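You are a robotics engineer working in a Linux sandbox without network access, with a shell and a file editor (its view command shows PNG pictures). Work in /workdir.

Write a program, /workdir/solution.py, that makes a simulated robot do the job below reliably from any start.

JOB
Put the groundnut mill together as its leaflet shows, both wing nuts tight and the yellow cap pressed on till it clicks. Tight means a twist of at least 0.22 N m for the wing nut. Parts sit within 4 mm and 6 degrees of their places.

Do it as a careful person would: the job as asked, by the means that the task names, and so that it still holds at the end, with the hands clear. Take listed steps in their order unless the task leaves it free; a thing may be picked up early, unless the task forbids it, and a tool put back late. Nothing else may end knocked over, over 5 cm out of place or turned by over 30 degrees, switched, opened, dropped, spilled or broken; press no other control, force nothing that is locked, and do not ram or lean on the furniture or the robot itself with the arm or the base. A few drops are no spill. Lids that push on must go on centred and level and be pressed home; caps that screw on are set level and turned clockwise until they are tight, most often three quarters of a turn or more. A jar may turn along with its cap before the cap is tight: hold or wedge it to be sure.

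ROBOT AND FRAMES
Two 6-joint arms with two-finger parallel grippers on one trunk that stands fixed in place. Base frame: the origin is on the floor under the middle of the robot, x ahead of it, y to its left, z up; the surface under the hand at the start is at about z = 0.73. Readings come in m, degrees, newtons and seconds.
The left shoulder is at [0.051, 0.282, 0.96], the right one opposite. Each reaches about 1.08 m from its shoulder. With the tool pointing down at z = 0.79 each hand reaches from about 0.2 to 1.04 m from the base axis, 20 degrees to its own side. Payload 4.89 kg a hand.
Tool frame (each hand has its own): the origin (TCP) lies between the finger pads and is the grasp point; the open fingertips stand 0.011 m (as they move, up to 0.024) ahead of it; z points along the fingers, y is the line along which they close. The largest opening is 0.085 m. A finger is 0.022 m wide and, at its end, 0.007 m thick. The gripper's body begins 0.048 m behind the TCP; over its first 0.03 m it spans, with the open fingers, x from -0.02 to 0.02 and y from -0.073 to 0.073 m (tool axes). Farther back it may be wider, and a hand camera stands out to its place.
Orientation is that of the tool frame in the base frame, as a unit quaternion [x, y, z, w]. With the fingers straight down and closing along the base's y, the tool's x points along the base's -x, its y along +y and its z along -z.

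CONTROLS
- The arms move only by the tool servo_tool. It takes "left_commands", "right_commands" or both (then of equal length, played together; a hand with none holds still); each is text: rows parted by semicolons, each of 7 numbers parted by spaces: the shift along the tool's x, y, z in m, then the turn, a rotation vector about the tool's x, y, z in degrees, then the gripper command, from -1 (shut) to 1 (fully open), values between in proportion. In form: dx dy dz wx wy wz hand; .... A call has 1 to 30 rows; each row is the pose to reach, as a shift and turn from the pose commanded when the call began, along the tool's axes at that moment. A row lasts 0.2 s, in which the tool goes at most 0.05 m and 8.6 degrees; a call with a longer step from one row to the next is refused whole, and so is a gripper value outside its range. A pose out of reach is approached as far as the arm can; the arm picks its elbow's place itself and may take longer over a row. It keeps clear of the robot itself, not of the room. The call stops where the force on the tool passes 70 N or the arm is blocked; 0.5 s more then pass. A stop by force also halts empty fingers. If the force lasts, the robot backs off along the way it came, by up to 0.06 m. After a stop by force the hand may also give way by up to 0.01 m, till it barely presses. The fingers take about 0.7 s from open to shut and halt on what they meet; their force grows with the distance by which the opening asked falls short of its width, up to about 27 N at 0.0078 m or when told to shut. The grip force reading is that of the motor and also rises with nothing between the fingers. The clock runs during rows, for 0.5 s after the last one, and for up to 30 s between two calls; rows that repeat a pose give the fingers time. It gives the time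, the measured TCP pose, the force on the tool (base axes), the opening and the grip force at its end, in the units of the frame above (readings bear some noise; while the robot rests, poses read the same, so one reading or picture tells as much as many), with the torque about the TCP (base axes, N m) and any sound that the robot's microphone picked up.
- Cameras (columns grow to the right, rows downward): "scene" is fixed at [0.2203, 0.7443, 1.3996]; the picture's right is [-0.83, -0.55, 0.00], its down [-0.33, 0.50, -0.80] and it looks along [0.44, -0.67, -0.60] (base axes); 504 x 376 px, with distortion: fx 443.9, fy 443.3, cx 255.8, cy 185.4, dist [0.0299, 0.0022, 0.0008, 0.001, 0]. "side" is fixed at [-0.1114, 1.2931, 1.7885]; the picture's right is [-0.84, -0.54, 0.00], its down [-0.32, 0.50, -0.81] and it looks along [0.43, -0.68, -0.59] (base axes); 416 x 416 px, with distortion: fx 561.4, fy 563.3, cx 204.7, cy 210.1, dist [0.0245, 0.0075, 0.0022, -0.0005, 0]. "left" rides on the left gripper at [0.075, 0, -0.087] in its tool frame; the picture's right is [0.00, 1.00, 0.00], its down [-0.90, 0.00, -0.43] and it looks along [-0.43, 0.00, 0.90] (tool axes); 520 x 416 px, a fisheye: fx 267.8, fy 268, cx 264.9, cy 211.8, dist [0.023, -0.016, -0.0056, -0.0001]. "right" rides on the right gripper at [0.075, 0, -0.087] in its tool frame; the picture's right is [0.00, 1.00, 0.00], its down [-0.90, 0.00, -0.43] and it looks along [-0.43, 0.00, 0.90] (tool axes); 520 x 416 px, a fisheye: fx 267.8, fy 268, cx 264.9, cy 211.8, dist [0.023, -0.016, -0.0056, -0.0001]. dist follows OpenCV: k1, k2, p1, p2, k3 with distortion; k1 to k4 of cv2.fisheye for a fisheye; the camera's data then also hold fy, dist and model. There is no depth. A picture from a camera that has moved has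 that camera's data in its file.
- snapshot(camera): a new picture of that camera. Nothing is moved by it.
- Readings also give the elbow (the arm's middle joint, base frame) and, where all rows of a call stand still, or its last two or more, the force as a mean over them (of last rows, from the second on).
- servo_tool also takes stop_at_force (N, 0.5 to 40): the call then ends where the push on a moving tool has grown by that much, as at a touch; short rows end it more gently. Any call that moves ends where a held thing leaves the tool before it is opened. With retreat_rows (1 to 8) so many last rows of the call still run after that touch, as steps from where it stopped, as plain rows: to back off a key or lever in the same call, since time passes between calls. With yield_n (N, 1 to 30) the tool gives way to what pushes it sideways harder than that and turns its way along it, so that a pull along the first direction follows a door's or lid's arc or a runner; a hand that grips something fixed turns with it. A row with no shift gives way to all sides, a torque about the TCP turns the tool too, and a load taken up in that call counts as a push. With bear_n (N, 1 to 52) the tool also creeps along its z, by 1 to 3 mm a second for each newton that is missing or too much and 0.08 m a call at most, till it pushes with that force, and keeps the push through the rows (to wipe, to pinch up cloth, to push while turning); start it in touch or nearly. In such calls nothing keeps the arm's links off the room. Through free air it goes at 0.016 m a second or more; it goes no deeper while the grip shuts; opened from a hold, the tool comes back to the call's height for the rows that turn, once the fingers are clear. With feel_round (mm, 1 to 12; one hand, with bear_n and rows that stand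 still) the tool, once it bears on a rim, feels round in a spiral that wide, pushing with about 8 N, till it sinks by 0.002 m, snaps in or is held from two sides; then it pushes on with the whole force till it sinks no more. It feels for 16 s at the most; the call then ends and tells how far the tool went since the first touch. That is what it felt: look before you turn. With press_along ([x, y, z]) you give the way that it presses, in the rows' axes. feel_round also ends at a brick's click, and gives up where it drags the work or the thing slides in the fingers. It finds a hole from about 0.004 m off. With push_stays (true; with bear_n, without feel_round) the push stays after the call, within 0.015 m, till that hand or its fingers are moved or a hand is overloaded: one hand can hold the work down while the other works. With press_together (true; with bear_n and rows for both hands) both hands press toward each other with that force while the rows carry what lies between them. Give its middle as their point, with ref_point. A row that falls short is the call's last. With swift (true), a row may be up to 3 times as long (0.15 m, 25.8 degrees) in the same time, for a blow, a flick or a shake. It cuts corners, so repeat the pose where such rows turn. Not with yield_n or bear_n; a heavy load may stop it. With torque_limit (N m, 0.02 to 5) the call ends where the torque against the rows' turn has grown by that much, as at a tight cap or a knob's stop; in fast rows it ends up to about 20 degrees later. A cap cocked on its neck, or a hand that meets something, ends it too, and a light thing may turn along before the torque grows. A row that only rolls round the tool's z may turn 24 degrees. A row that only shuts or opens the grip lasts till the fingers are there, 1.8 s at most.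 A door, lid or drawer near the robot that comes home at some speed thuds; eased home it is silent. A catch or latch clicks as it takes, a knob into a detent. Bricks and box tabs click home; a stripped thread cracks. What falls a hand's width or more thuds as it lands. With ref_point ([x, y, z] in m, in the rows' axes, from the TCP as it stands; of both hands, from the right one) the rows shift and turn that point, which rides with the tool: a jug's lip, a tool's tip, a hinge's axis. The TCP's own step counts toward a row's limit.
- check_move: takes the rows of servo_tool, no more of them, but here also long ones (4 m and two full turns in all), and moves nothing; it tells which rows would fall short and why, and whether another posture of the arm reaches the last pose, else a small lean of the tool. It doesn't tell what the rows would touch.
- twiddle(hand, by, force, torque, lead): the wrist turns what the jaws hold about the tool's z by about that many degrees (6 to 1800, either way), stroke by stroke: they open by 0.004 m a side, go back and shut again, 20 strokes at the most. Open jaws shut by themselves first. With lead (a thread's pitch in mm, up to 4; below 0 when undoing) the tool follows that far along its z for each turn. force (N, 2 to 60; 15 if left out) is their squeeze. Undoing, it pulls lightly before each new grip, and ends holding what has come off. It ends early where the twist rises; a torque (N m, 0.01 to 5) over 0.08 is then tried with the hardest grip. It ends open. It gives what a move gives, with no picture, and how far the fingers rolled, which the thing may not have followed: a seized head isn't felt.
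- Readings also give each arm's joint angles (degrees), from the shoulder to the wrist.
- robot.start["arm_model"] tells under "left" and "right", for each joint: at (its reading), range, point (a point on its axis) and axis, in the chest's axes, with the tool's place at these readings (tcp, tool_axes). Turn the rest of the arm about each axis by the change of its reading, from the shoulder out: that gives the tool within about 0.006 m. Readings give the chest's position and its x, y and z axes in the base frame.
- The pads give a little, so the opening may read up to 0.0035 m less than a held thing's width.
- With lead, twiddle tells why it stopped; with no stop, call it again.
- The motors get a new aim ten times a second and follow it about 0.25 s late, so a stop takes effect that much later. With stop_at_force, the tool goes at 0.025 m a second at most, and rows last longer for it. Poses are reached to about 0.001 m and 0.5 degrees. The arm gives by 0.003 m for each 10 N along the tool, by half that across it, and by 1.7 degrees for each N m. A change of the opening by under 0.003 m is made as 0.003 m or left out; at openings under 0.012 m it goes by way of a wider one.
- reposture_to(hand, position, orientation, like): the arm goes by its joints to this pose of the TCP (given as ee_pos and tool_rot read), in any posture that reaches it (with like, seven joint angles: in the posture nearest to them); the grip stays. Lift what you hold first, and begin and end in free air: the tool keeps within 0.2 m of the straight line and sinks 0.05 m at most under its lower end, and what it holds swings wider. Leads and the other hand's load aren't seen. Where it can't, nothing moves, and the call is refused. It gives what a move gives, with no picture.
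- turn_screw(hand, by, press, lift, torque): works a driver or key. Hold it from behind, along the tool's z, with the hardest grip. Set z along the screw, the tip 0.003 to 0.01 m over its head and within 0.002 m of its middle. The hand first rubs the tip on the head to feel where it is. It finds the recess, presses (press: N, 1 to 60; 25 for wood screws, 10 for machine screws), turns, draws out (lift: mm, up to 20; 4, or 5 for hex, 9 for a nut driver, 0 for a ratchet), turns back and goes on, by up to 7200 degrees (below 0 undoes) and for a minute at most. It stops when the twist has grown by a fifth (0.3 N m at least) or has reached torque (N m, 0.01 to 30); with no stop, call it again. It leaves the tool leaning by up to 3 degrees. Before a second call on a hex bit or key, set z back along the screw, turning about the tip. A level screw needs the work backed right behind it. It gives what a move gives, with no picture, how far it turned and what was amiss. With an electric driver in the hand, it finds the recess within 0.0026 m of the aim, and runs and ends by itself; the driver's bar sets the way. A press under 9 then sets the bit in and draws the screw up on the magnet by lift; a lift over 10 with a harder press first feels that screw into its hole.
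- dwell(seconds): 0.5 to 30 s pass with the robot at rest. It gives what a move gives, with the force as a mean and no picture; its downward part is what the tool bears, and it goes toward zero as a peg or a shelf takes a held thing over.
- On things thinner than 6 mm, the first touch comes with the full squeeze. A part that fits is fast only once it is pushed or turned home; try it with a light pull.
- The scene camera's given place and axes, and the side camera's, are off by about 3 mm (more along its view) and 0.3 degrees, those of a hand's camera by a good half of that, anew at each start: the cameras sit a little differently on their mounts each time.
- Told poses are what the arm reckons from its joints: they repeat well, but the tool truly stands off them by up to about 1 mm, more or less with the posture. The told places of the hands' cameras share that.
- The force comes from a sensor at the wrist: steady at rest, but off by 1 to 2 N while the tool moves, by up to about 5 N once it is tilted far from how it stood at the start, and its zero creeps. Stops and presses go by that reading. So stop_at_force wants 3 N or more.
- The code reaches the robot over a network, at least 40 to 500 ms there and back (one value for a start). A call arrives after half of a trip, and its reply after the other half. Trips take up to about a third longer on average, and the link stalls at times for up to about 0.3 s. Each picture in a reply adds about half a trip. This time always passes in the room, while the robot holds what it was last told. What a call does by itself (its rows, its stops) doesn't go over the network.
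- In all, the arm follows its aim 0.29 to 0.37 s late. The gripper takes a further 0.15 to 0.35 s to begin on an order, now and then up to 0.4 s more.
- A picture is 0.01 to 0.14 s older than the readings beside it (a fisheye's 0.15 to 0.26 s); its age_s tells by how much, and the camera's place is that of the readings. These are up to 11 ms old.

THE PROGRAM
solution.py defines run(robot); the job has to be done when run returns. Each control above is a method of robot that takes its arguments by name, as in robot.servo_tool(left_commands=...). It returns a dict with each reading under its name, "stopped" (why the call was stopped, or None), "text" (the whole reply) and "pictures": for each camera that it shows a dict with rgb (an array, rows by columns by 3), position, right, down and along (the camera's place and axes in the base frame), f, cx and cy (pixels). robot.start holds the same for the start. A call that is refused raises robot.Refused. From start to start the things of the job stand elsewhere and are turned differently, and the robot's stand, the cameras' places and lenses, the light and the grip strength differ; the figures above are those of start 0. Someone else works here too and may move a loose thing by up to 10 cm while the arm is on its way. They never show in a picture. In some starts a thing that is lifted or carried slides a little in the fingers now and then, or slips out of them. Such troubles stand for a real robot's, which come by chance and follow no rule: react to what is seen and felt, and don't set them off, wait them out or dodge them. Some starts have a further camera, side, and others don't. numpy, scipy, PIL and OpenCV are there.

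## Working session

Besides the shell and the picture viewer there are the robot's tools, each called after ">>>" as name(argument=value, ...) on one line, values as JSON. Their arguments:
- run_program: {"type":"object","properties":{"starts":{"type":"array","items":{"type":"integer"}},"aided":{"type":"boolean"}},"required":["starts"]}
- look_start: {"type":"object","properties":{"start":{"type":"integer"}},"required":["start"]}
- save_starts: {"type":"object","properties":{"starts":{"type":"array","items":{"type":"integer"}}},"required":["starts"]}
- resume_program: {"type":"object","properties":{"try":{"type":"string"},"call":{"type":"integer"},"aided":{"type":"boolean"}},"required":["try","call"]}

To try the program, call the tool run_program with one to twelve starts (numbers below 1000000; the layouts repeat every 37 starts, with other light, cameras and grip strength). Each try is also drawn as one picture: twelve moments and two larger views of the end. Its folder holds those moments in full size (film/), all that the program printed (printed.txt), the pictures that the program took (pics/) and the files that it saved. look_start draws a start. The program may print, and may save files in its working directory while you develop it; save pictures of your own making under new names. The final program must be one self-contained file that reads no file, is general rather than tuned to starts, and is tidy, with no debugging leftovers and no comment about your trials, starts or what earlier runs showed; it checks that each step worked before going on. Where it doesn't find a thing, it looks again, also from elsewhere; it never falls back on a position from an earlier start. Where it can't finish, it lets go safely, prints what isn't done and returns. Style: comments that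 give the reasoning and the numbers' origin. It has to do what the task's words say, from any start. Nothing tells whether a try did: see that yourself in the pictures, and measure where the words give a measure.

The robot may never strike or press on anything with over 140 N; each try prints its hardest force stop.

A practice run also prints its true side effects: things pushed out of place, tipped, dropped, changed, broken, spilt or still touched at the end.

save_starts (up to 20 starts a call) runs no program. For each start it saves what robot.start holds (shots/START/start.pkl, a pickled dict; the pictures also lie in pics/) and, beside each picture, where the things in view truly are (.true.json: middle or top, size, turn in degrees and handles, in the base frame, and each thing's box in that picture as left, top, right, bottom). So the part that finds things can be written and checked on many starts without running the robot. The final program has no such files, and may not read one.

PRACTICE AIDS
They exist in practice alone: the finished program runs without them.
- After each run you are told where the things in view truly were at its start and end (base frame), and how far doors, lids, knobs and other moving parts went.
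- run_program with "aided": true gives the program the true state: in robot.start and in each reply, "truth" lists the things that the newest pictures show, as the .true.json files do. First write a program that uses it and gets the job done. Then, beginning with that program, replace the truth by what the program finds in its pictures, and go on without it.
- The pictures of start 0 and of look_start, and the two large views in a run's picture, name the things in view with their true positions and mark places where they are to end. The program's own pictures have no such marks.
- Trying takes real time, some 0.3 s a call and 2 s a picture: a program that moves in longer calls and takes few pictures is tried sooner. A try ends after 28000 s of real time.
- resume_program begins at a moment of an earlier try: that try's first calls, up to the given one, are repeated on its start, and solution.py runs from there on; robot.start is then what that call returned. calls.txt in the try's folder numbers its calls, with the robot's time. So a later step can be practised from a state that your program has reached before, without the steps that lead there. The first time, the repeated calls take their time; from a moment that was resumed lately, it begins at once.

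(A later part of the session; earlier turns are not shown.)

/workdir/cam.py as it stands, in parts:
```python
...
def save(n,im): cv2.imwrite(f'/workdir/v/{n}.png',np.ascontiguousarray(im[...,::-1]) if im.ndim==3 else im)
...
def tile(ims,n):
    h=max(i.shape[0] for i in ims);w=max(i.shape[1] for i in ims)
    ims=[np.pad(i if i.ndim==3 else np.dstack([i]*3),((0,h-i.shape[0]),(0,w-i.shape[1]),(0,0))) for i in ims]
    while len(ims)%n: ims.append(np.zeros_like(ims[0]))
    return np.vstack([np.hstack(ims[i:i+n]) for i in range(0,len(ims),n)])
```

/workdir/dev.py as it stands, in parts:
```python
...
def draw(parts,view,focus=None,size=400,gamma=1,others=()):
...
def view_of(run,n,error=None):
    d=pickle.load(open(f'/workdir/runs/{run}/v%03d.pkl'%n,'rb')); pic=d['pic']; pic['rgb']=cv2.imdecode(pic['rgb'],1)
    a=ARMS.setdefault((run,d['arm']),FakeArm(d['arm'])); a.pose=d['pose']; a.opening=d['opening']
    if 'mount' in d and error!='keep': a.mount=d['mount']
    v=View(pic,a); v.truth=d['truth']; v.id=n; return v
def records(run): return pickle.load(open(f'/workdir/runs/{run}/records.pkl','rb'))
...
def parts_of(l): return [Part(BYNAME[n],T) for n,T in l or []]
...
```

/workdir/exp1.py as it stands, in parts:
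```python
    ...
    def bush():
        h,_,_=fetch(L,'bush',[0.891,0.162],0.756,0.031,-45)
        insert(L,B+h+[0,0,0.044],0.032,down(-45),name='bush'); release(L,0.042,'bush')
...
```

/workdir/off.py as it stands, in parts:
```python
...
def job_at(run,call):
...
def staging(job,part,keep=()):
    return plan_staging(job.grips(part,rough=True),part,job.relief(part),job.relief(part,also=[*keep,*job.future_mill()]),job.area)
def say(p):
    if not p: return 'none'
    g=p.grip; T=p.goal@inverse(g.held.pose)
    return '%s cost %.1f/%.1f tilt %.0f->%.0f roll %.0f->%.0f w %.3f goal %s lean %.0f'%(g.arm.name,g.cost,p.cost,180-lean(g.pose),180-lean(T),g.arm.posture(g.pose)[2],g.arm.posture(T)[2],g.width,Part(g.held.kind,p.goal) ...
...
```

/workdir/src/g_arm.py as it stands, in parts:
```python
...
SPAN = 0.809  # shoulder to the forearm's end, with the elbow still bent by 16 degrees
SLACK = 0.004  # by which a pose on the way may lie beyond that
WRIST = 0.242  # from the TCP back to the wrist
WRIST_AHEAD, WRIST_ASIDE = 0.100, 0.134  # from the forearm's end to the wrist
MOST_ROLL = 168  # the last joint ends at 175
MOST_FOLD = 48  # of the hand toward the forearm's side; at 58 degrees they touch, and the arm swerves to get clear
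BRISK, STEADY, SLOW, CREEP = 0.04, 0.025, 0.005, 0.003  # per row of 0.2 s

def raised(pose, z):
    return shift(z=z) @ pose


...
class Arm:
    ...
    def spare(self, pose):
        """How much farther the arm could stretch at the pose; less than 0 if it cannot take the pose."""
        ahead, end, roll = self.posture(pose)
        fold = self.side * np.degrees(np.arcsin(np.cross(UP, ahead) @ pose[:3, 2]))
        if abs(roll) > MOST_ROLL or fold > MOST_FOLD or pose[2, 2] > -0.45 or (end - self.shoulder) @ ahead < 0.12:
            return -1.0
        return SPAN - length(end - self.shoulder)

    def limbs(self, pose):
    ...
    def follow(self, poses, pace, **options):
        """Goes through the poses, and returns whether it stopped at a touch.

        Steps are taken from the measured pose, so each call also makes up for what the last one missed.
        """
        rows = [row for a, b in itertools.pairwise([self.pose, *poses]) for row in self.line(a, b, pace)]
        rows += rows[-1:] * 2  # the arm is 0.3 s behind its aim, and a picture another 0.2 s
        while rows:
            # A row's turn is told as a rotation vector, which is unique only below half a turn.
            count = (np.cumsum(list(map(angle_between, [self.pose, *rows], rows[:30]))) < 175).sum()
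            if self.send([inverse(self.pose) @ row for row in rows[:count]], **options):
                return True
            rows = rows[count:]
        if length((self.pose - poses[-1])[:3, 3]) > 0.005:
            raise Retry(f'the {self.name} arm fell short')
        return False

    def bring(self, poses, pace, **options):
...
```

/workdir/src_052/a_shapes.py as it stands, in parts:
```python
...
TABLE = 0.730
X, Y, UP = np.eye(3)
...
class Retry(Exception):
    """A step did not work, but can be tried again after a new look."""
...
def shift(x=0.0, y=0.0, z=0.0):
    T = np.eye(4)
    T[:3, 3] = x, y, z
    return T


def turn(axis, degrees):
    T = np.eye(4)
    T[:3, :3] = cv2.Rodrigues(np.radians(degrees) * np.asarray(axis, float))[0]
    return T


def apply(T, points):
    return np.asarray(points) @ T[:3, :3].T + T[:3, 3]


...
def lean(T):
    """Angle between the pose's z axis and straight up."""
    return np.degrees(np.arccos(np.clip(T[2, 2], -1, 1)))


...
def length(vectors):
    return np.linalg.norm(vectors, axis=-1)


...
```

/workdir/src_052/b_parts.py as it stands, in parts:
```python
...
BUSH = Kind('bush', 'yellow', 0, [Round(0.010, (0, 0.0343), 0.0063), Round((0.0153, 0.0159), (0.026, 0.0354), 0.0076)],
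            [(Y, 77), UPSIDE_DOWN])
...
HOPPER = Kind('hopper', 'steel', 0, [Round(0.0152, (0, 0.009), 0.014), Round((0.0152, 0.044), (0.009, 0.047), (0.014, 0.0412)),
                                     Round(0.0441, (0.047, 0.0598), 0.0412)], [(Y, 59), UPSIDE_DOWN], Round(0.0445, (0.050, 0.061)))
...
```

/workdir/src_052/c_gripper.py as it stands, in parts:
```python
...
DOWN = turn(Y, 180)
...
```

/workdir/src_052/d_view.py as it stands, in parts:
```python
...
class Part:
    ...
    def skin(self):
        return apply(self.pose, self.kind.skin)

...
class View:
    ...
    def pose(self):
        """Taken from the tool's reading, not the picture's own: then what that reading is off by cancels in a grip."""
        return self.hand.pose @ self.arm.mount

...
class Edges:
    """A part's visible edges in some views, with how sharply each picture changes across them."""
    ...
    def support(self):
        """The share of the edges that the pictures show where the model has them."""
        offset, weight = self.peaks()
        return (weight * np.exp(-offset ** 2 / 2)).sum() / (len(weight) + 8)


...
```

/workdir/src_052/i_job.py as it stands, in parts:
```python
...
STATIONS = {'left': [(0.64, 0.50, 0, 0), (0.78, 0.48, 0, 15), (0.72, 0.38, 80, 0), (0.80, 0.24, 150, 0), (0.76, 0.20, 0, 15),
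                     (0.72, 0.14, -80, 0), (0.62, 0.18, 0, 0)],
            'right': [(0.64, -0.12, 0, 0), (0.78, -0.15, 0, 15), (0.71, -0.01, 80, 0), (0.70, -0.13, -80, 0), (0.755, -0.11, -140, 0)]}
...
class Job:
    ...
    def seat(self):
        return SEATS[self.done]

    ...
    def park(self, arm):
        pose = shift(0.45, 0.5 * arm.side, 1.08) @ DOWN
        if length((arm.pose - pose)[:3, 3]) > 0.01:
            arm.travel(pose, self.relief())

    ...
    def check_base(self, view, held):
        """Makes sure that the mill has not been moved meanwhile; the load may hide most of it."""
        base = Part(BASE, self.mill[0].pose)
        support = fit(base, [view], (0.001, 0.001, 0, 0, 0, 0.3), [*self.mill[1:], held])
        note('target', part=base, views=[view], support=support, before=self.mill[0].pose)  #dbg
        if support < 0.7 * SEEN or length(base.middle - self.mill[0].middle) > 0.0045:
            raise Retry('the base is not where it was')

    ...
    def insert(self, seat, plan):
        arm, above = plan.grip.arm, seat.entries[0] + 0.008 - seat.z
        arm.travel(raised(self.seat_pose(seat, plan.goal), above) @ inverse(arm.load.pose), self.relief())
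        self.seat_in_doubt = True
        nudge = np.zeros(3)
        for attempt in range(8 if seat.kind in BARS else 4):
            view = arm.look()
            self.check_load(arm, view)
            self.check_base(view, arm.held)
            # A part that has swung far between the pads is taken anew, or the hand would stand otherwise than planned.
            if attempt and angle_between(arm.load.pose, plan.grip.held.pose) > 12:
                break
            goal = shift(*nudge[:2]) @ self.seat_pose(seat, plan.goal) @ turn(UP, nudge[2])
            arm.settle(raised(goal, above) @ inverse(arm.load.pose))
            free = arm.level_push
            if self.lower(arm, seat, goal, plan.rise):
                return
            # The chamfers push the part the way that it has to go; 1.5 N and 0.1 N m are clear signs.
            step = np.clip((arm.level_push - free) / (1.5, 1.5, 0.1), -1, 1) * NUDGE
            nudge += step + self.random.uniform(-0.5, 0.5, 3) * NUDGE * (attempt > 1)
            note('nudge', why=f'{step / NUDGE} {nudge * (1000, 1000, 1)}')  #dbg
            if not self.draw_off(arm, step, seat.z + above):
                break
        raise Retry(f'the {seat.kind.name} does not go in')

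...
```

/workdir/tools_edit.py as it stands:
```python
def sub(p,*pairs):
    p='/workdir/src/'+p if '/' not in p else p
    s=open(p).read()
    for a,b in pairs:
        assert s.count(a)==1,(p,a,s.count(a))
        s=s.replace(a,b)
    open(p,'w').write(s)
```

```bash
cd /workdir; cat src/h_plan.py; grep -n "spare" src/i_job.py
```

```text
# ---------------------------------------------------------------------------------- grips and seats

EVERY_WAY = range(0, 360, 15)
PITCHES = (0, 15, -15, 30, -30, 45, -45)

# How a standing part is taken. height: of the pads' lowest corner over the part's foot. yaws: at 0 the fingers
# close along the part's y. gap: room beside each open finger. aside: the grip's distance from the upright axis at x.
Hold = collections.namedtuple('Hold', 'height width yaws gap aside pitches x', defaults=(EVERY_WAY, 0.006, 0.0, PITCHES, 0.0))
HOLDS = {
    PAN: Hold(0.015, 0.047, gap=0.0055),  # too wide for the hand: by its inner tube
    BUSH: Hold(0.027, 0.031),
    SPINDLE: Hold(0.153, 0.013, range(30, 360, 60), gap=0.007),  # on two flats
    BURR: Hold(0.0025, 0.0575),
    WORM: Hold(0.024, 0.024),
    SPACER: Hold(0.046, 0.018),
    PLATE: Hold(0.002, 0.071, (0, 15, -15, 30, -30, 180, 165, -165, 150, -150)),
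    HOPPER: Hold(0.047, 0.004, gap=0.007, aside=0.043, pitches=(30, -30, 38, -38, 45, -45)),  # too wide: by its rim
    BRIDGE: Hold(0.002, 0.032, (0, 180)),
    NUT: Hold(0.0035, 0.0164, (0, 180), gap=0.007),  # its wings stand out at both sides of the pads
    CRANK: Hold(0.009, 0.0256, (90, -90)),  # closing across its arm, the pads would let it swing down
    CAP: Hold(0.003, 0.0223),
}
# Good for moving a part, but not for putting it in its seat: the nut by its wing tips, the crank by its knob, a bar by an eye.
ROUGH_HOLDS = {NUT: [Hold(height, 0.039, (90, -90)) for height in (0.008, 0.0135)],  # the higher one clears the base
               CRANK: [Hold(0.028, 0.021, (60, 90, 120, -60, -90, -120), x=0.0855)],
               **dict.fromkeys((PLATE, BRIDGE), [Hold(0.002, 0.0256, (0, 30, -30, 180, 150, -150), x=x) for x in POSTS])}

# Where a part that has toppled is taken: points on it, the width there, and whether the fingers have to close along its x.
TOPPLED = {
    BUSH: ([(0, 0, 0.030)], 0.031, False),
    SPINDLE: ([(0, 0, 0.082), (0, 0, 0.092), (0, 0, 0.104)], 0.014, False),  # round its centre of mass, or it swings down
    WORM: ([(0, 0, 0.022)], 0.024, False),
    SPACER: ([(0, 0, 0.034), (0, 0, 0.048)], 0.018, False),
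    HOPPER: ([(0, 0, 0.004)], 0.033, False),
    NUT: ([(0, 0, 0.012)], 0.039, True),
    CRANK: ([(0.0855, 0, 0.035)], 0.021, True),
    CAP: ([(0, 0, 0.009)], 0.0223, False),
}

# The leaflet's order. x: along the base. z: of the part's foot over the table.
# entries: the heights of its foot at which it has to find a post, a hole or a hexagon on the way down.
Seat = collections.namedtuple('Seat', 'kind x z entries')
POST_TOP, SPINDLE_TOP, SMALL_HEX, BIG_HEX = 0.187, 0.2225, 0.212, 0.194
THREAD = 0.0075  # how far over the bridge a wing nut comes to rest on its thread
SEATS = [Seat(BUSH, 0, 0.019, (0.044,)),
         Seat(PAN, 0, 0.014, (0.055, 0.044)),
         Seat(SPINDLE, 0, 0.021, (0.055,)),
         Seat(BURR, 0, 0.061, (SPINDLE_TOP, BIG_HEX)),
         Seat(WORM, 0, 0.076, (SPINDLE_TOP, BIG_HEX)),
         *[Seat(SPACER, x, 0.014, (POST_TOP,)) for x in POSTS],
         Seat(PLATE, 0, 0.078, (SPINDLE_TOP, POST_TOP)),
         Seat(HOPPER, 0, 0.081, (SPINDLE_TOP, 0.116, 0.090)),
         *[Seat(SPACER, x, 0.090, (POST_TOP,)) for x in POSTS],
         Seat(BRIDGE, 0, 0.155, (SPINDLE_TOP, BIG_HEX, POST_TOP)),
         *[Seat(NUT, x, 0.167 + THREAD, (POST_TOP,)) for x in POSTS],
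         Seat(CRANK, 0, 0.194, (SPINDLE_TOP, SMALL_HEX)),
         Seat(CAP, 0, 0.216, (SPINDLE_TOP,))]
BARS, ON_HEXAGON = (PLATE, BRIDGE), (BURR, WORM, CRANK)

# pose: of the TCP. held: the part, with its pose in the tool frame. hover: how far over the pose the hand takes its last look.
Grip = collections.namedtuple('Grip', 'cost arm pose held width opening hover')
# goal: the pose of the part, which the fingers let go of when it is still rise above that.
Plan = collections.namedtuple('Plan', 'cost grip goal rise')


def grip_pose(point, yaw, pitch, width, aside=0.0):
    """The TCP with the pads' lowest corner at the point's height, and most of the pads over the point."""
    sine, cosine = np.sin(np.radians(abs(pitch))), np.cos(np.radians(pitch))
    front = shift(np.sign(pitch) * PAD * (cosine - 1 + abs(pitch) / 45), aside, PAD * sine)
    return shift(*point) @ turn(UP, yaw) @ front @ turn(Y, -pitch) @ DOWN @ shift(z=-fingertip(width))


def swung(point, degrees):
    """The turn about the upright through a point, as when fingers that close askew turn a part straight."""
    return shift(*point) @ turn(UP, degrees) @ inverse(shift(*point))


def is_upright(part):
    return part.pose[2, 2] > 0.97


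def is_upside_down(part):
    return part.pose[2, 2] < -0.97


def grip_poses(part, rough=True):
    """Yields the TCP's pose, the part's pose once it is gripped, the width and the gap of each way to take a part."""
    kind = part.kind
    if is_upright(part) or kind is HOPPER and not is_standing(part):
        for hold in [HOLDS[kind], *ROUGH_HOLDS.get(kind, []) * rough]:
            for yaw, pitch, aside in itertools.product(hold.yaws, hold.pitches, {hold.aside, -hold.aside}):
                yield part.pose @ grip_pose((hold.x, 0, hold.height), yaw, pitch, hold.width, aside), part.pose, hold.width, hold.gap
        # Fingers that close askew on a wing nut turn it straight.
        for askew, yaw, pitch in itertools.product((20, -20, 40, -40) * (rough and kind is NUT), (0, 180), PITCHES):
            pose, hold = part.pose @ turn(UP, askew), HOLDS[NUT]
            yield pose @ grip_pose((0, 0, hold.height), yaw, pitch, hold.width), pose, hold.width, hold.gap + abs(askew) / 10000
    elif kind in TOPPLED and (rough or kind not in (NUT, CRANK, CAP)):
        points, width, along_x = TOPPLED[kind]
        floor = max(TABLE, part.skin[:, 2].min())
        rolls = kind in (BUSH, WORM, SPACER, CAP) and not is_standing(part)
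        # A spacer goes on either end up; the spindle is taken to face the fingers with two flats.
        poses = {SPACER: [part.pose, end_for_end(part)], SPINDLE: [part.pose @ turn(UP, heading(part.pose[2]) + 30)]}
        for pose in poses.get(kind, [part.pose]):
            first = heading(pose[:3, 0]) + 90 if along_x else heading(pose[:3, 2])
            yaws = EVERY_WAY if is_standing(part) and not along_x else (first, first + 180)
            for (x, y, z), yaw, pitch in itertools.product(apply(pose, points), yaws, (*PITCHES, 38, -38, 55, -55)):
                point = x, y, max(z - 0.010, floor + 0.002)
                tool = grip_pose(point, yaw, pitch, width)
                # With the camera under the hand, the righted spindle would hide its own foot from it.
                if rough or kind is not SPINDLE or tool[2, 0] > 0:
                    yield tool, pose, width, 0.007
                for swing in (swung(point, 30), swung(point, -30)) * (rough and rolls):
                    yield swing @ tool, swing @ pose, width, 0.016
        for yaw, pitch in itertools.product((90, -90) * (rough and rolls), PITCHES):
            by_its_ends = grip_pose(part.middle - 0.006 * UP, heading(part.pose[:3, 2]) + yaw, pitch, kind.height)
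            yield by_its_ends, part.pose, kind.height, 0.007


def end_grip_poses(part):
    """Like grip_poses, for a spacer or worm that has rolled in between other things: many tries near its two ends."""
    if part.kind in (SPACER, WORM) and not is_standing(part):
        width, tries = TOPPLED[part.kind][1], np.random.default_rng(0).uniform(-1, 1, (400, 4)) * (0.003, 0.003, 30, 25)
        for pose, yaw, (along, aside, askew, pitch) in itertools.product((part.pose, end_for_end(part)), (0, 180), tries):
            point = *apply(pose, (part.kind.height - 0.004 + along) * UP)[:2], TABLE + 0.004
            move = shift(*aside * np.cross(pose[:3, 2], UP)) @ swung(point, askew)
            yield move @ grip_pose(point, heading(pose[:3, 2]) + yaw, pitch, width), move @ pose, width, 0.007


def strain(arm, pose, relief):
    """A cost for the arm's posture: tilted or nearly stretched, it is less exact. None if it is out of reach or in the way."""
    spare = arm.spare(pose)
    if spare < 0 or relief.lift(arm.limbs(pose), SNUG) > 0:
        return None
    return (180 - lean(pose)) / 15 + max(0, 1 - spare / 0.03) + max(0, abs(arm.posture(pose)[2]) - 120) / 100


def crowding(points, relief):
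    """A cost for how near things are to the points; None if they touch."""
    return next((cost for margin, cost in ((ROOMY, 0.0), (SNUG, 0.8), (TIGHT, 2.5)) if relief.lift(points, margin) < -0.0005), None)


def find_grips(arms, part, relief, poses):
    """Those of the ways to take a part that an arm can come down to among the things in the relief."""
    own, grips = Relief(part.skin), []
    for pose, part_pose, width, gap in poses:
        opening = min(round(width + 2 * gap, 3), OPEN)
        points = apply(pose, hand_points(opening))
        crowded = crowding(points, relief)
        if crowded is None or own.lift(points, TIGHT / 2) > 0:
            continue
        crowded += 20 * (1 - abs(part_pose[:3, 2] @ part.pose[:3, 2]))  # a part that is turned straight may push something
        hover = np.clip(own.lift(points, ROOMY) + 0.02, 0.035, 0.07)
        highest = raised(pose, max(hover, relief.lift(points, ROOMY) + 0.012))
        for arm in arms:
            cost = strain(arm, pose, relief)
            if cost is not None and arm.spare(highest) >= 0:
                grips.append(Grip(cost + crowded, arm, pose, Part(part.kind, inverse(pose) @ part_pose), width, opening, hover))
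    return grips


def burdens(part, other):
    """Whether a part stands or leans on another one."""
    points = part.skin
    under = other.distance(points[:, None] * (1, 1, 0) + np.outer(TABLE + np.arange(0.003, 0.04, 0.006), UP)) < 0.001
    return other is not part and bool((under & (points[:, 2:] > TABLE + np.arange(0.003, 0.04, 0.006))).any()) and \
        part.middle[2] > other.middle[2]


def first_with_a_way(plans, relief, above):
    """The cheapest plan for which there is a way from the grip to above the goal."""
    for plan in sorted(plans, key=lambda p: p.cost)[:25]:
        grip = plan.grip
        if grip.arm.route(grip.pose, raised(plan.goal, above) @ inverse(grip.held.pose), relief, carried(grip.width, grip.held), low=True):
            return plan
    return None


def plan_seating(grips, seat, goals, relief):
    """The best of the grips, and of the goals (the seat at each of its turns), for putting a part in its seat.

    Where the hand would meet the spindle or a post it lets go early, once the part is 20 mm past its last entry,
    and the part slides the rest of the way.
    """
    most_rise, above = max(0.0, seat.entries[-1] - 0.02 - seat.z), seat.entries[0] + 0.008 - seat.z
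    judged, plans = {}, []

    def judge(grip, pose):
        points = apply(pose, hand_points(grip.opening))
        rise, roomy = (max(0.0, relief.lift(points, margin) + 0.0008) for margin in (TIGHT, SNUG))
        if rise > most_rise + 0.0015 or grip.arm.spare(raised(pose, above)) < 0:
            return None, 0
        rise += 0.003 * (rise > 0.0015)
        cost = strain(grip.arm, raised(pose, rise), relief)
        unseen = relief.lift(apply(raised(pose, above), SIGHT), SNUG) > 0
        return cost if cost is None else cost + (roomy > rise + 0.002) + 3 * unseen + 10 * rise + 600 * max(0, rise - 0.066), rise

    for grip, goal in itertools.product(grips, goals):
        pose = goal @ inverse(grip.held.pose)
        key = grip.arm.name, grip.opening, *np.round(pose[:3].ravel(), 3)
        if key not in judged:
            judged[key] = judge(grip, pose)
        cost, rise = judged[key]
        if cost is not None:
            rolled = abs(grip.arm.posture(pose)[2] - grip.arm.posture(grip.pose)[2])
            # A bar that is gripped askew cocks both ways when a post's tip swings it, and then does not find the post.
            askew = grip.held.pose[1, 0] ** 2 * (seat.kind in BARS)
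            # From below, the camera sees too little of the hopper's spout to place it.
            from_below = seat.kind is HOPPER and pose[2, 0] < 0
            plans.append(Plan(grip.cost + cost + rolled / 400 + 14 * askew + 2.5 * from_below, grip, goal, rise))
    return first_with_a_way(plans, relief, above)


def can_tip(grip):
    """Whether the hand leans enough to turn a part by a right angle; it can lean by 63 degrees the other way."""
    return lean(grip.pose) < 153


def stances(part, grip):
    """Yields the turns at which a gripped part may be put down, each with the way in which it then lies (0 if it stands).

    A toppled part is turned upright about the line between the pads, or as far as the wrist allows. Or it is laid down
    again, its top toward the robot, so that a hand that leans outward can take it. The spindle cannot stand at all.
    """
    pose = grip.pose @ grip.held.pose
    pose[:3, 3] = 0
    axis = grip.pose[:3, 1] if is_standing(part) else unit(np.cross(pose[:3, 2], UP))
    turns = {min(lean(pose), most) for most in (180, 105, 90)} if part.kind is not SPINDLE else ()
    if is_upside_down(part):
        turns = (90, -90, 105, -105) if can_tip(grip) else (0,)
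    yield from ((turn(UP, yaw) @ turn(axis, righted) @ pose, 0) for righted in turns for yaw in range(0, 360, 45))
    if not is_standing(part):
        yield from ((turn(UP, way - heading(pose[:3, 2])) @ pose, way) for way in (125, 150, 210, 235))


def plan_dragging(grips, part, relief, area):
    """The best plan for sliding a bar over the table, away from what lies against it."""
    def overlap(points):
        return (relief.height(points, 0) > points[:, 2] + 0.001).sum()

    def can_follow(grip, step):
        poses = [shift(*share * step) @ grip.pose for share in (0.33, 0.67, 1)]
        return all(None not in (strain(grip.arm, pose, relief), crowding(apply(pose, hand_points(grip.opening)), relief)) for pose in poses)

    plans, skin, grips = [], part.skin, sorted(grips, key=lambda g: g.cost)
    for way, distance in itertools.product(range(0, 360, 15), (0.03, 0.06)):
        step = distance * turn(UP, way)[:3, 0]
        crowded = crowding(skin + step + 0.001 * UP, relief)
        if crowded is not None and all(overlap(skin + share * step) <= overlap(skin) for share in np.arange(0.1, 1, 0.1)):
            grip = next((grip for grip in grips if can_follow(grip, step)), None)
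            outside = area.find_simplex((part.middle + step)[:2]) < 0
            if grip:
                plans.append(Plan(grip.cost + 2 * crowded + 10 * distance + 3 * outside, grip, shift(*step) @ part.pose, 0.0))
    return min(plans, key=lambda plan: plan.cost, default=None)


def plan_staging(grips, part, relief, reserved, area):
    """The best plan for putting a part on a free spot in the area, well within reach.

    reserved is the relief with all that the spot has to keep clear of.
    """
    kind, spots = part.kind, grid((0.45, -0.3, TABLE), (0.9, 0.55, TABLE), 0.015).reshape(-1, 3)
    spots = spots[length((spots - part.middle)[:, :2]) > 0.03 * is_standing(part)]
    free = reserved.CELL * ndimage.distance_transform_edt(reserved.height_map(TIGHT) < TABLE + 0.001)
    wanted = length(kind.high[:2] - kind.low[:2]) / 2 + 0.04

    @functools.cache
    def best_spots(arm, way):
        """A lying part needs room along its length, and beyond its top for the leaning hand."""
        along = np.linspace(-kind.height / 2, max(kind.height / 2, 0.06), 9) if way else [0]
        covered = [spots + step * turn(UP, way)[:3, 0] for step in along]
        room = np.min([free[reserved.cells(points)] for points in covered], axis=0)
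        inside = np.flatnonzero(np.all([area.find_simplex(points[:, :2]) >= 0 for points in covered], axis=0))
        far = np.maximum(length((spots - arm.shoulder)[:, :2]) - 0.78, 0)
        costs = 60 * np.maximum(wanted - room, 0) + 40 * far + 2 * length(spots - part.middle)
        return [(costs[k], spots[k]) for k in inside[np.argsort(costs[inside])[:40:10]]]

    plans = []
    for grip in sorted(grips, key=lambda g: (is_upside_down(part) and not can_tip(g), g.cost))[:80]:
        arm, body = grip.arm, carried(grip.opening, grip.held)
        for turned, way in stances(part, grip):
            # Fingertips that reach past a small part have to let it fall the last few millimetres.
            rest = rested(kind, turned)
            fall = max(0, TABLE - apply(rest @ inverse(grip.held.pose), body)[:, 2].min())
            for spot_cost, spot in best_spots(arm, way) * int(fall < 0.008):
                goal = shift(*spot[:2]) @ rest
                tool = raised(goal, fall) @ inverse(grip.held.pose)
                cost = strain(arm, tool, relief)
                crowded = None if cost is None else crowding(apply(raised(tool, 0.001), body), reserved)
                if crowded is not None:
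                    cost += spot_cost + crowded + 500 * fall + lean(goal) / 8 + abs(arm.posture(tool)[2] - arm.posture(grip.pose)[2]) / 400
                    plans.append(Plan(grip.cost + cost, grip, goal, 0.0))
        # A toppled part is best stood upright at once, which takes one of the dearer, leaning grips.
        if len(plans) > (150 if is_upright(part) else 1000):
            break
    return first_with_a_way(plans, relief, 0.02)
65:        return max(self.arms, key=lambda arm: min(arm.spare(shift(*point) @ DOWN), 0.02) + 0.005 * (arm is self.active))
283:        """The last resort: grips with little to spare, to which the hand has to feel its way down."""
621:        if arm.spare(over) < 0:
```

```bash
cd /workdir; grep -B7 "RETRY" runs/052_start464/log.txt | cut -c1-260; grep -B2 "RETRY.*not where" runs/052_start4{46,49,52,54,55}/log.txt | cut -c16-250
```

```text
 182.2 LOAD bush [0.8548 0.0524 0.8007] sup 0.48 moved [ 0.6  0.2 -1.1] rot [ 0.  0. -0.] ERR [-0.2 -0.6  0.7] tilt 0/0.5 why 0.48 [28] cpu 32
 182.2 TARGET base [0.8555 0.0528 0.8232] sup 0.41 moved [0.1 0.4 0. ] rot [0.  0.  0.3] ERR [0.5 0.8 0.2] yaw -0.3 tilt 0/0.0 [28] cpu 32
 185.2    . 73 l 6 [0.8549 0.0526 0.831 ] roll 69.2 tilt 0.6 w 0.0318 F [0.2, 0.3, 0.2] tw 0.01 [] 
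 187.4    . 74 l 15 [0.8552 0.0521 0.8223] roll 69.2 tilt 0.5 w 0.0318 F [-0.7, -0.6, -1.0] tw 0.02 ['stop_at_force'] ['F']
 187.4 LOWERED  foot 0.0433 through 0.022  cpu 32
 194.7    . 75 l 3 [0.855  0.0523 0.799 ] roll 69.2 tilt 0.7 w 0.0311 F [1.7, -0.3, 1.4] tw -0.00 ['bear_n', 'press_along', 'feel_round'] ['the left tool went since the first touch: [-0.0002, 0.0001, -0.0001]', 'stopped in row 3 (left hand): it sank and bears 
 196.6    . 76 l 4 [0.8551 0.0523 0.799 ] roll 69.2 tilt 0.7 w 0.0311 F [-1.1, 0.6, 7.7] tw -0.00 ['stop_at_force'] 
 196.6 RETRY  why the left arm fell short  cpu 32
--
 556.0 SEATED spindle [0.8553 0.0522 0.8499] sup 0.38 moved [ 0.5 -0.8 -1.5] rot [ 0.   0.  -7.7] ERR [ 0.3  0.2 -2.1] yaw 2.0 tilt 0/0.0 colour 0.4879 [69, 70] cpu 47
 556.0 SEATED spindle [0.8554 0.052  0.8547] sup 0.34 moved [ 0.6 -0.9  3.3] rot [-0.  -0.2 -9.4] ERR [ 0.4 -0.   2.7] yaw 0.2 tilt 0/0.2 colour 0.4863 [69, 70] cpu 47
 556.0 STEP 217 advance 3 burr
 556.0 PLAN burr [0.6209 0.2147 0.7372] right cost 2.0/5.5 tilt 30->30 roll -7->-30 rise 0.048 goal [0.8548 0.0529 0.791 ]  cpu 48
 563.2    . 218 r 19 [0.6173 0.2125 0.9975] roll -7.7 tilt 30.2 w 0.0703 F [0.9, 0.2, 1.1] tw -0.03 [] 
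 566.7    . 219 r 11 [0.618  0.2128 0.7896] roll -7.6 tilt 29.8 w 0.0703 F [1.2, -0.3, 1.0] tw -0.04 [] 
 566.7 REFIT burr [0.6233 0.2108 0.7372] sup 0.05 moved [ 2.4 -3.9  0. ] rot [ 0.   0.  -0.5] ERR [-18.7 -71.2   0.2] yaw 0.5 tilt 0/0.0 [71] cpu 48
 566.7 RETRY  why the burr is not where it was  cpu 48
46/log.txt- 606.6 LOAD hopper [0.6996 0.1716 0.9915] sup 0.60 moved [ 0.8 -0.6 -1.5] rot [ 1.1 -0.8  1.1] ERR [-0.4 -0.4 -0.5] tilt 3/1.7 why 0.62 [63] cpu 46
46/log.txt- 606.6 TARGET base [0.6986 0.1703 0.8232] sup 0.09 moved [-0.3 -0.6  0. ] rot [0. 0. 0.] ERR [-0.4 -0.7  0.2] yaw 0.2 tilt 0/0.0 [63] cpu 46
46/log.txt: 606.6 RETRY  why the base is not where it was  cpu 46

49/log.txt- 412.0    . 173 l 3 [0.6394 0.122  0.796 ] roll 48.4 tilt 37.9 w 0.0315 F [1.2, 0.7, 1.3] tw 0.01 [] 
49/log.txt- 412.0 REFIT spacer [0.6334 0.1135 0.7415] sup 0.17 moved [ 0.4 -0.8  0. ] rot [ 0.  -0.  -0.1] ERR [18.4 22.5  2.5] tilt 90/95.2 [50] cpu 41
49/log.txt: 412.0 RETRY  why the spacer is not where it was  cpu 41

49/log.txt- 748.7 LOAD hopper [0.8123 0.141  0.9921] sup 0.37 moved [ 1.1 -2.  -1. ] rot [ 3.1 -2.9  3. ] ERR [ 0.3  1.  -0.9] tilt 4/5.5 why 0.56 [94] cpu 62
49/log.txt- 748.7 TARGET base [0.8106 0.141  0.8232] sup 0.08 moved [-0.2 -0.6  0. ] rot [ 0.  0. -0.] ERR [-0.4  0.   0.2] yaw -0.2 tilt 0/0.0 [94] cpu 62
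49/log.txt: 748.7 RETRY  why the base is not where it was  cpu 62

52/log.txt-1377.0    . 573 l 12 [ 0.6187 -0.0672  0.7922] roll 30.5 tilt 0.3 w 0.0336 F [0.6, 0.0, 0.0] tw -0.00 [] 
52/log.txt-1377.0 REFIT cap [ 0.6206 -0.0663  0.7386] sup 0.02 moved [2.  0.2 0. ] rot [0. 0. 0.]  [104] cpu 62
52/log.txt:1377.0 RETRY  why the cap is not where it was  cpu 62

54/log.txt- 137.1    . 61 r 8 [0.8182 0.0114 0.8148] roll 24.4 tilt 0.3 w 0.0432 F [-0.3, 0.2, 0.3] tw -0.02 [] 
54/log.txt- 137.1 REFIT bush [0.8184 0.0119 0.7477] sup 0.01 moved [0.9 0.  0. ] rot [0. 0. 0.] ERR [-16.6  78.9  -0.3] tilt 0/0.0 [27] cpu 30
54/log.txt: 137.1 RETRY  why the bush is not where it was  cpu 30

55/log.txt- 828.1    . 328 l 11 [ 0.6773 -0.0724  0.7936] roll 92.6 tilt 0.1 w 0.0300 F [-0.3, -1.0, 0.8] tw -0.01 [] 
55/log.txt- 828.1 REFIT wing nut [ 0.6778 -0.072   0.7387] sup 0.02 moved [ 0.3 -0.1  0. ] rot [0.  0.  1.7] ERR [ -7.2 -67.   -0.3] yaw 53.3 tilt 0/0.0 [83] cpu 54
55/log.txt: 828.1 RETRY  why the wing nut is not where it was  cpu 54
```

```bash
cd /workdir; cat > t_t.py <<'EOF'
from dev import *
ims=[]
for run,vid in (('052_start446',63),('052_start449',94)):
    R=records(run); v=view_of(run,vid)
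    t=[r for r in R if r['tag']=='target' and r['views']==[vid]][0]; l=[r for r in R if r['tag']=='load' and r['views']==[vid]][0]
    mill=parts_of(t['mill']); held=parts_of([l['part']])[0]
    for p in mill:
        e=Edges(p,[v],[o for o in mill if o is not p]+[held]); print(run,p.kind.name,len(e.points),'%.2f'%e.support())
    ims.append(draw([mill[0]],v,size=500,others=mill[1:]+[held]))
    ims.append(np.ascontiguousarray(cv2.resize(v.rgb.astype(np.uint8),(500,500))[::-1,::-1]))
save('a',tile(ims,2))
EOF
python3 t_t.py; grep -h "TARGET" runs/05[012]*/log.txt | awk '{for(i=1;i<=NF;i++)if($i=="sup")print $(i+1)}' | sort -n | head -20 | tr '\n' ' '
```

```text
052_start446 base 54 0.09
052_start446 bush 0 0.00
052_start446 pan 89 0.32
052_start446 spindle 24 0.33
052_start446 burr 0 0.00
052_start446 worm 0 0.00
052_start446 spacer 3 0.00
052_start446 spacer 0 0.00
052_start446 plate 41 0.10
052_start449 base 65 0.09
052_start449 bush 0 0.00
052_start449 pan 83 0.34
052_start449 spindle 27 0.27
052_start449 burr 0 0.00
052_start449 worm 0 0.00
052_start449 spacer 2 0.00
052_start449 spacer 0 0.00
052_start449 plate 43 0.09
0.08 0.09 0.17 0.18 0.18 0.19 0.20 0.21 0.22 0.23 0.24 0.24 0.25 0.25 0.26 0.26 0.26 0.27 0.28 0.28 
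```

View /workdir/v/a.png

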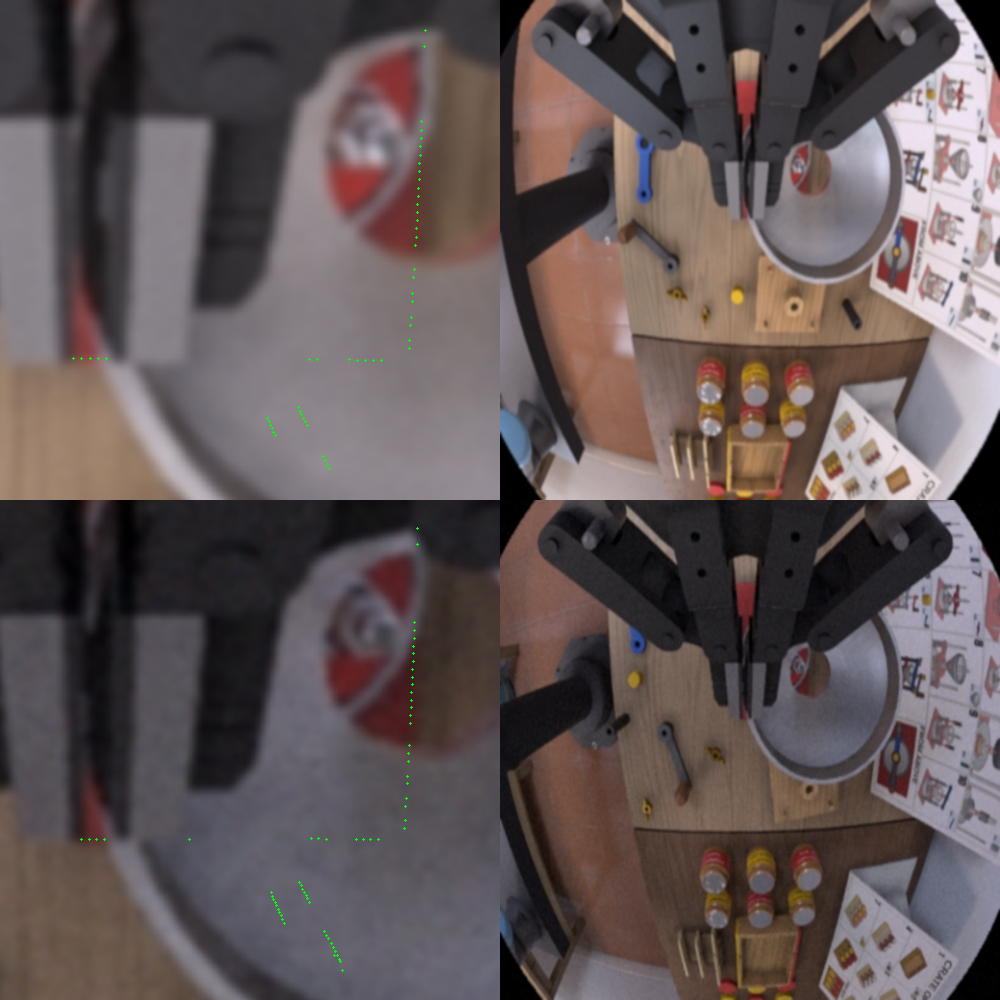

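```bash
cd /workdir; cat runs/03[3-9]*/printed.txt runs/04*/printed.txt runs/05[0-2]*/printed.txt | grep "Trying" | sort | uniq -c | sort -rn; grep -h -B1 "TARGET.*sup 0.[01]" runs/04[13]*/log.txt runs/05[012]*/log.txt | grep LOAD | awk '{print $3}' | sort | uniq -c
```

```text
     12 Trying again: the spacer is not where it was.
      9 Trying again: there is no way to take the cap.
      9 Trying again: regrip.
      8 Trying again: the worm is not to be seen.
      8 Trying again: the spindle is not to be seen.
      8 Trying again: the spacer is not to be seen.
      6 Trying again: the wing nut slipped out of the fingers.
      6 Trying again: the plate is not to be seen.
      6 Trying again: the pan slipped out of the fingers.
      6 Trying again: the left arm has no free way.
      5 Trying again: there is no way to take the worm.
      5 Trying again: there is no way to take the plate.
      5 Trying again: the spindle cannot be taken.
      4 Trying again: the spacer cannot be taken.
      4 Trying again: the plate has shifted in the fingers.
      4 Trying again: the plate does not go in.
      4 Trying again: the cap does not go in.
      4 Trying again: the bridge slipped out of the fingers.
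      4 Trying again: the base is not where it was.
      3 Trying again: the pan is not where it was.
      3 Trying again: the left arm fell short.
      3 Trying again: the hopper slipped out of the fingers.
      3 Trying again: the bush is not where it was.
      2 Trying again: there is no way to put the plate in.
      2 Trying again: there is no way to put the cap in.
      2 Trying again: the wing nut is not where it was.
      2 Trying again: the spindle is not where it was.
      2 Trying again: the spacer slipped out of the fingers.
      2 Trying again: the right hand met something.
      2 Trying again: the plate is not where it was.
      2 Trying again: the hopper has shifted in the fingers.
      2 Trying again: the cap slipped out of the fingers.
      2 Trying again: the bush slipped out of the fingers.
      2 Trying again: the burr slipped out of the fingers.
      2 Trying again: the burr is not where it was.
      1 Trying again: there is no way to take the bridge.
      1 Trying again: there is no way to put the worm in.
      1 Trying again: there is no way to put the spindle in.
      1 Trying again: there is no way to put the pan in.
      1 Trying again: there is no way to put the bridge in.
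      1 Trying again: the worm slipped out of the fingers.
      1 Trying again: the worm is not where it was.
      1 Trying again: the spindle slipped out of the fingers.
      1 Trying again: the plate slipped out of the fingers.
      1 Trying again: the left hand met something.
      1 Trying again: the left arm met something.
      1 Trying again: the crank slipped out of the fingers.
      1 Trying again: the cap is not where it was.
      1 Trying again: the cap has shifted in the fingers.
      1 Trying again: the bridge is not where it was.
      7 hopper
```

```bash
cd /workdir; cat > e1.py <<'EOF'
from tools_edit import sub
sub('g_arm.py',
('''        """How much farther the arm could stretch at the pose; less than 0 if it cannot take the pose."""
''','''        """How much farther the arm could stretch at the pose; less than 0 if that is beyond one of its limits."""
'''),
('''        if abs(roll) > MOST_ROLL or fold > MOST_FOLD or pose[2, 2] > -0.45 or (end - self.shoulder) @ ahead < 0.12:
            return -1.0
        return SPAN - length(end - self.shoulder)
''','''        degrees = min(MOST_ROLL - abs(roll), MOST_FOLD - fold, MOST_TILT - 180 + lean(pose))
        # The forearm's end keeps off the shoulder and the trunk, and the hand off the place where the other one waits.
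        hand = apply(pose, [0 * UP, -WRIST * UP]) - WAITING * (1, -self.side, 1)
        limit = min(degrees * SLACK / 3, (end - self.shoulder) @ ahead - 0.18, length(end[:2]) - 0.38, *length(hand[:, :2]) - 0.22)
        return limit if limit < 0 else SPAN - length(end - self.shoulder)
'''),
('''SLACK = 0.004  # by which a pose on the way may lie beyond that
''','''SLACK = 0.004  # by which a pose on the way may lie beyond that; of the angles below it stands for 3 degrees
'''),
('''BRISK, STEADY''','''MOST_TILT = 63  # beyond this the wrist comes too near the table
WAITING = np.array((0.45, 0.5, 1.08))  # where the left hand is out of the way; the right one opposite
BRISK, STEADY'''),
('''        if length((self.pose - poses[-1])[:3, 3]) > 0.005:
            raise Retry(f'the {self.name} arm fell short')
        return False
''','''        short = length((self.pose - poses[-1])[:3, 3]) > 0.005
        if short and 'stop_at_force' not in options:  # a touch in the last rows is not always told
            raise Retry(f'the {self.name} arm fell short')
        return short
'''))
sub('i_job.py',
('pose = shift(0.45, 0.5 * arm.side, 1.08) @ DOWN','pose = shift(*WAITING * (1, arm.side, 1)) @ DOWN'),
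('''        """Makes sure that the mill has not been moved meanwhile; the load may hide most of it."""
''','''        """Makes sure that the mill has not been moved meanwhile; the load may hide much of it."""
'''),
('''            self.check_base(view, arm.held)
''','''            if seat.kind is not HOPPER:  # which hides all that is under it
                self.check_base(view, arm.held)
'''))
EOF
python3 e1.py; cat > t_451.py <<'EOF'
from off import *
job=job_at('052_start451',194); bush=[p for p in job.loose if p.kind is BUSH][0]
R=records('052_start451'); t=[r for r in R if r['tag']=='toppled'][-1]; bush.pose=t['part'][1]; bush.pose=raised(bush.pose,max(0,TABLE-bush.skin[:,2].min()))
t0=time.time(); print(say(staging(job,bush)),time.time()-t0)
for arm in job.arms:
    print(arm.name,arm.spare(shift(*WAITING*(1,arm.side,1))@DOWN),[round(min(arm.spare(shift(x+dx,y+dy,1.05)@turn(UP,yaw)@turn(Y,-p)@DOWN) for dx in(-.03,.07) for dy in (-.03,.03)),3) for x,y,yaw,p in STATIONS[arm.name]])
import timeit; print(timeit.timeit(lambda:arm.spare(arm.pose),number=1000))
EOF
python3 t_451.py; cat src/a_shapes.py | sed -n 1,110p
```

```text
left cost 2.9/8.6 tilt 30->47 roll 130->67 w 0.031 goal [0.69   0.035  0.7477] lean 0 1.045820713043213
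left 0.3543141553362073 [np.float64(0.17), np.float64(0.117), np.float64(0.105), np.float64(0.011), np.float64(0.101), np.float64(0.051), np.float64(0.147)]
right 0.3543141553362073 [np.float64(0.109), np.float64(0.068), np.float64(0.004), np.float64(0.064), np.float64(0.01)]
0.08504528499906883
"""Assembles the groundnut mill in the order of its leaflet.

The hand cameras find every part by fitting a solid model of it to the pictures. A planner chooses
arm, grip and path against those models and a stereo map of everything else on the table. Each part
is lowered by touch and checked in its seat before the next one is fetched; a part that was moved,
dropped or cannot be reached is found again, stood upright or brought nearer.

Lengths are in metres, angles in degrees, poses are 4 x 4 matrices in the base frame.
"""
import collections
import contextlib
import copy
import functools
import itertools

import cv2
import numpy as np
from scipy import ndimage
from scipy.spatial import Delaunay, cKDTree
from scipy.spatial.transform import Rotation

TABLE = 0.730
X, Y, UP = np.eye(3)
inverse = np.linalg.inv  # not the transpose, with which rounding errors would grow from fit to fit


class Retry(Exception):
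    """A step did not work, but can be tried again after a new look."""


class GiveUp(Exception):
    """The job cannot be finished."""


# ------------------------------------------------------------------------------------------ poses

def shift(x=0.0, y=0.0, z=0.0):
    T = np.eye(4)
    T[:3, 3] = x, y, z
    return T


def turn(axis, degrees):
    T = np.eye(4)
    T[:3, :3] = cv2.Rodrigues(np.radians(degrees) * np.asarray(axis, float))[0]
    return T


def apply(T, points):
    return np.asarray(points) @ T[:3, :3].T + T[:3, 3]


def nudge(T, step):
    """T shifted by step[:3] and turned about its own origin by step[3:] (radians), in its own axes."""
    return T @ shift(*step[:3]) @ turn(np.degrees(step[3:]), 1)


def heading(vector):
    return np.degrees(np.arctan2(vector[1], vector[0]))


def yaw_of(T):
    return heading(T[:3, 0])


def lean(T):
    """Angle between the pose's z axis and straight up."""
    return np.degrees(np.arccos(np.clip(T[2, 2], -1, 1)))


def angle_between(A, B):
    return np.degrees(np.arccos(np.clip(((A[:3, :3] * B[:3, :3]).sum() - 1) / 2, -1, 1)))


def wrap(angle, period=360):
    return (angle + period / 2) % period - period / 2


def length(vectors):
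    return np.linalg.norm(vectors, axis=-1)


def unit(vectors):
    return vectors / (length(vectors)[..., None] + 1e-12)


# ----------------------------------------------------------------------------------------- solids

def outline(corners, z, spacing):
    """Points along a closed level polygon, with the unit direction of its sides there."""
    points, directions = [], []
    for a, b in zip(corners, np.roll(corners, -1, axis=0)):
        n = max(1, round(length(b - a) / spacing))
        points.append(a + np.outer((np.arange(n) + 0.5) / n, b - a))
        directions.append(np.tile(unit(b - a), (n, 1)))
    points, directions = np.vstack(points), np.vstack(directions)
    return np.c_[points, np.full(len(points), z)], np.c_[directions, np.zeros(len(points))]


class Box:
    def __init__(self, x, y, z):
        self.low, self.high = np.transpose([x, y, z])

    def distance(self, points):
        """Signed distance, negative inside."""
        q = np.abs(points - (self.low + self.high) / 2) - (self.high - self.low) / 2
        return length(np.maximum(q, 0)) + np.minimum(q.max(-1), 0)

    def rims(self, spacing):
        (x0, y0, z0), (x1, y1, z1) = self.low, self.high
```

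```bash
cd /workdir; python3 build.py; cp -r src src_057
```

```text
2364 lines
```

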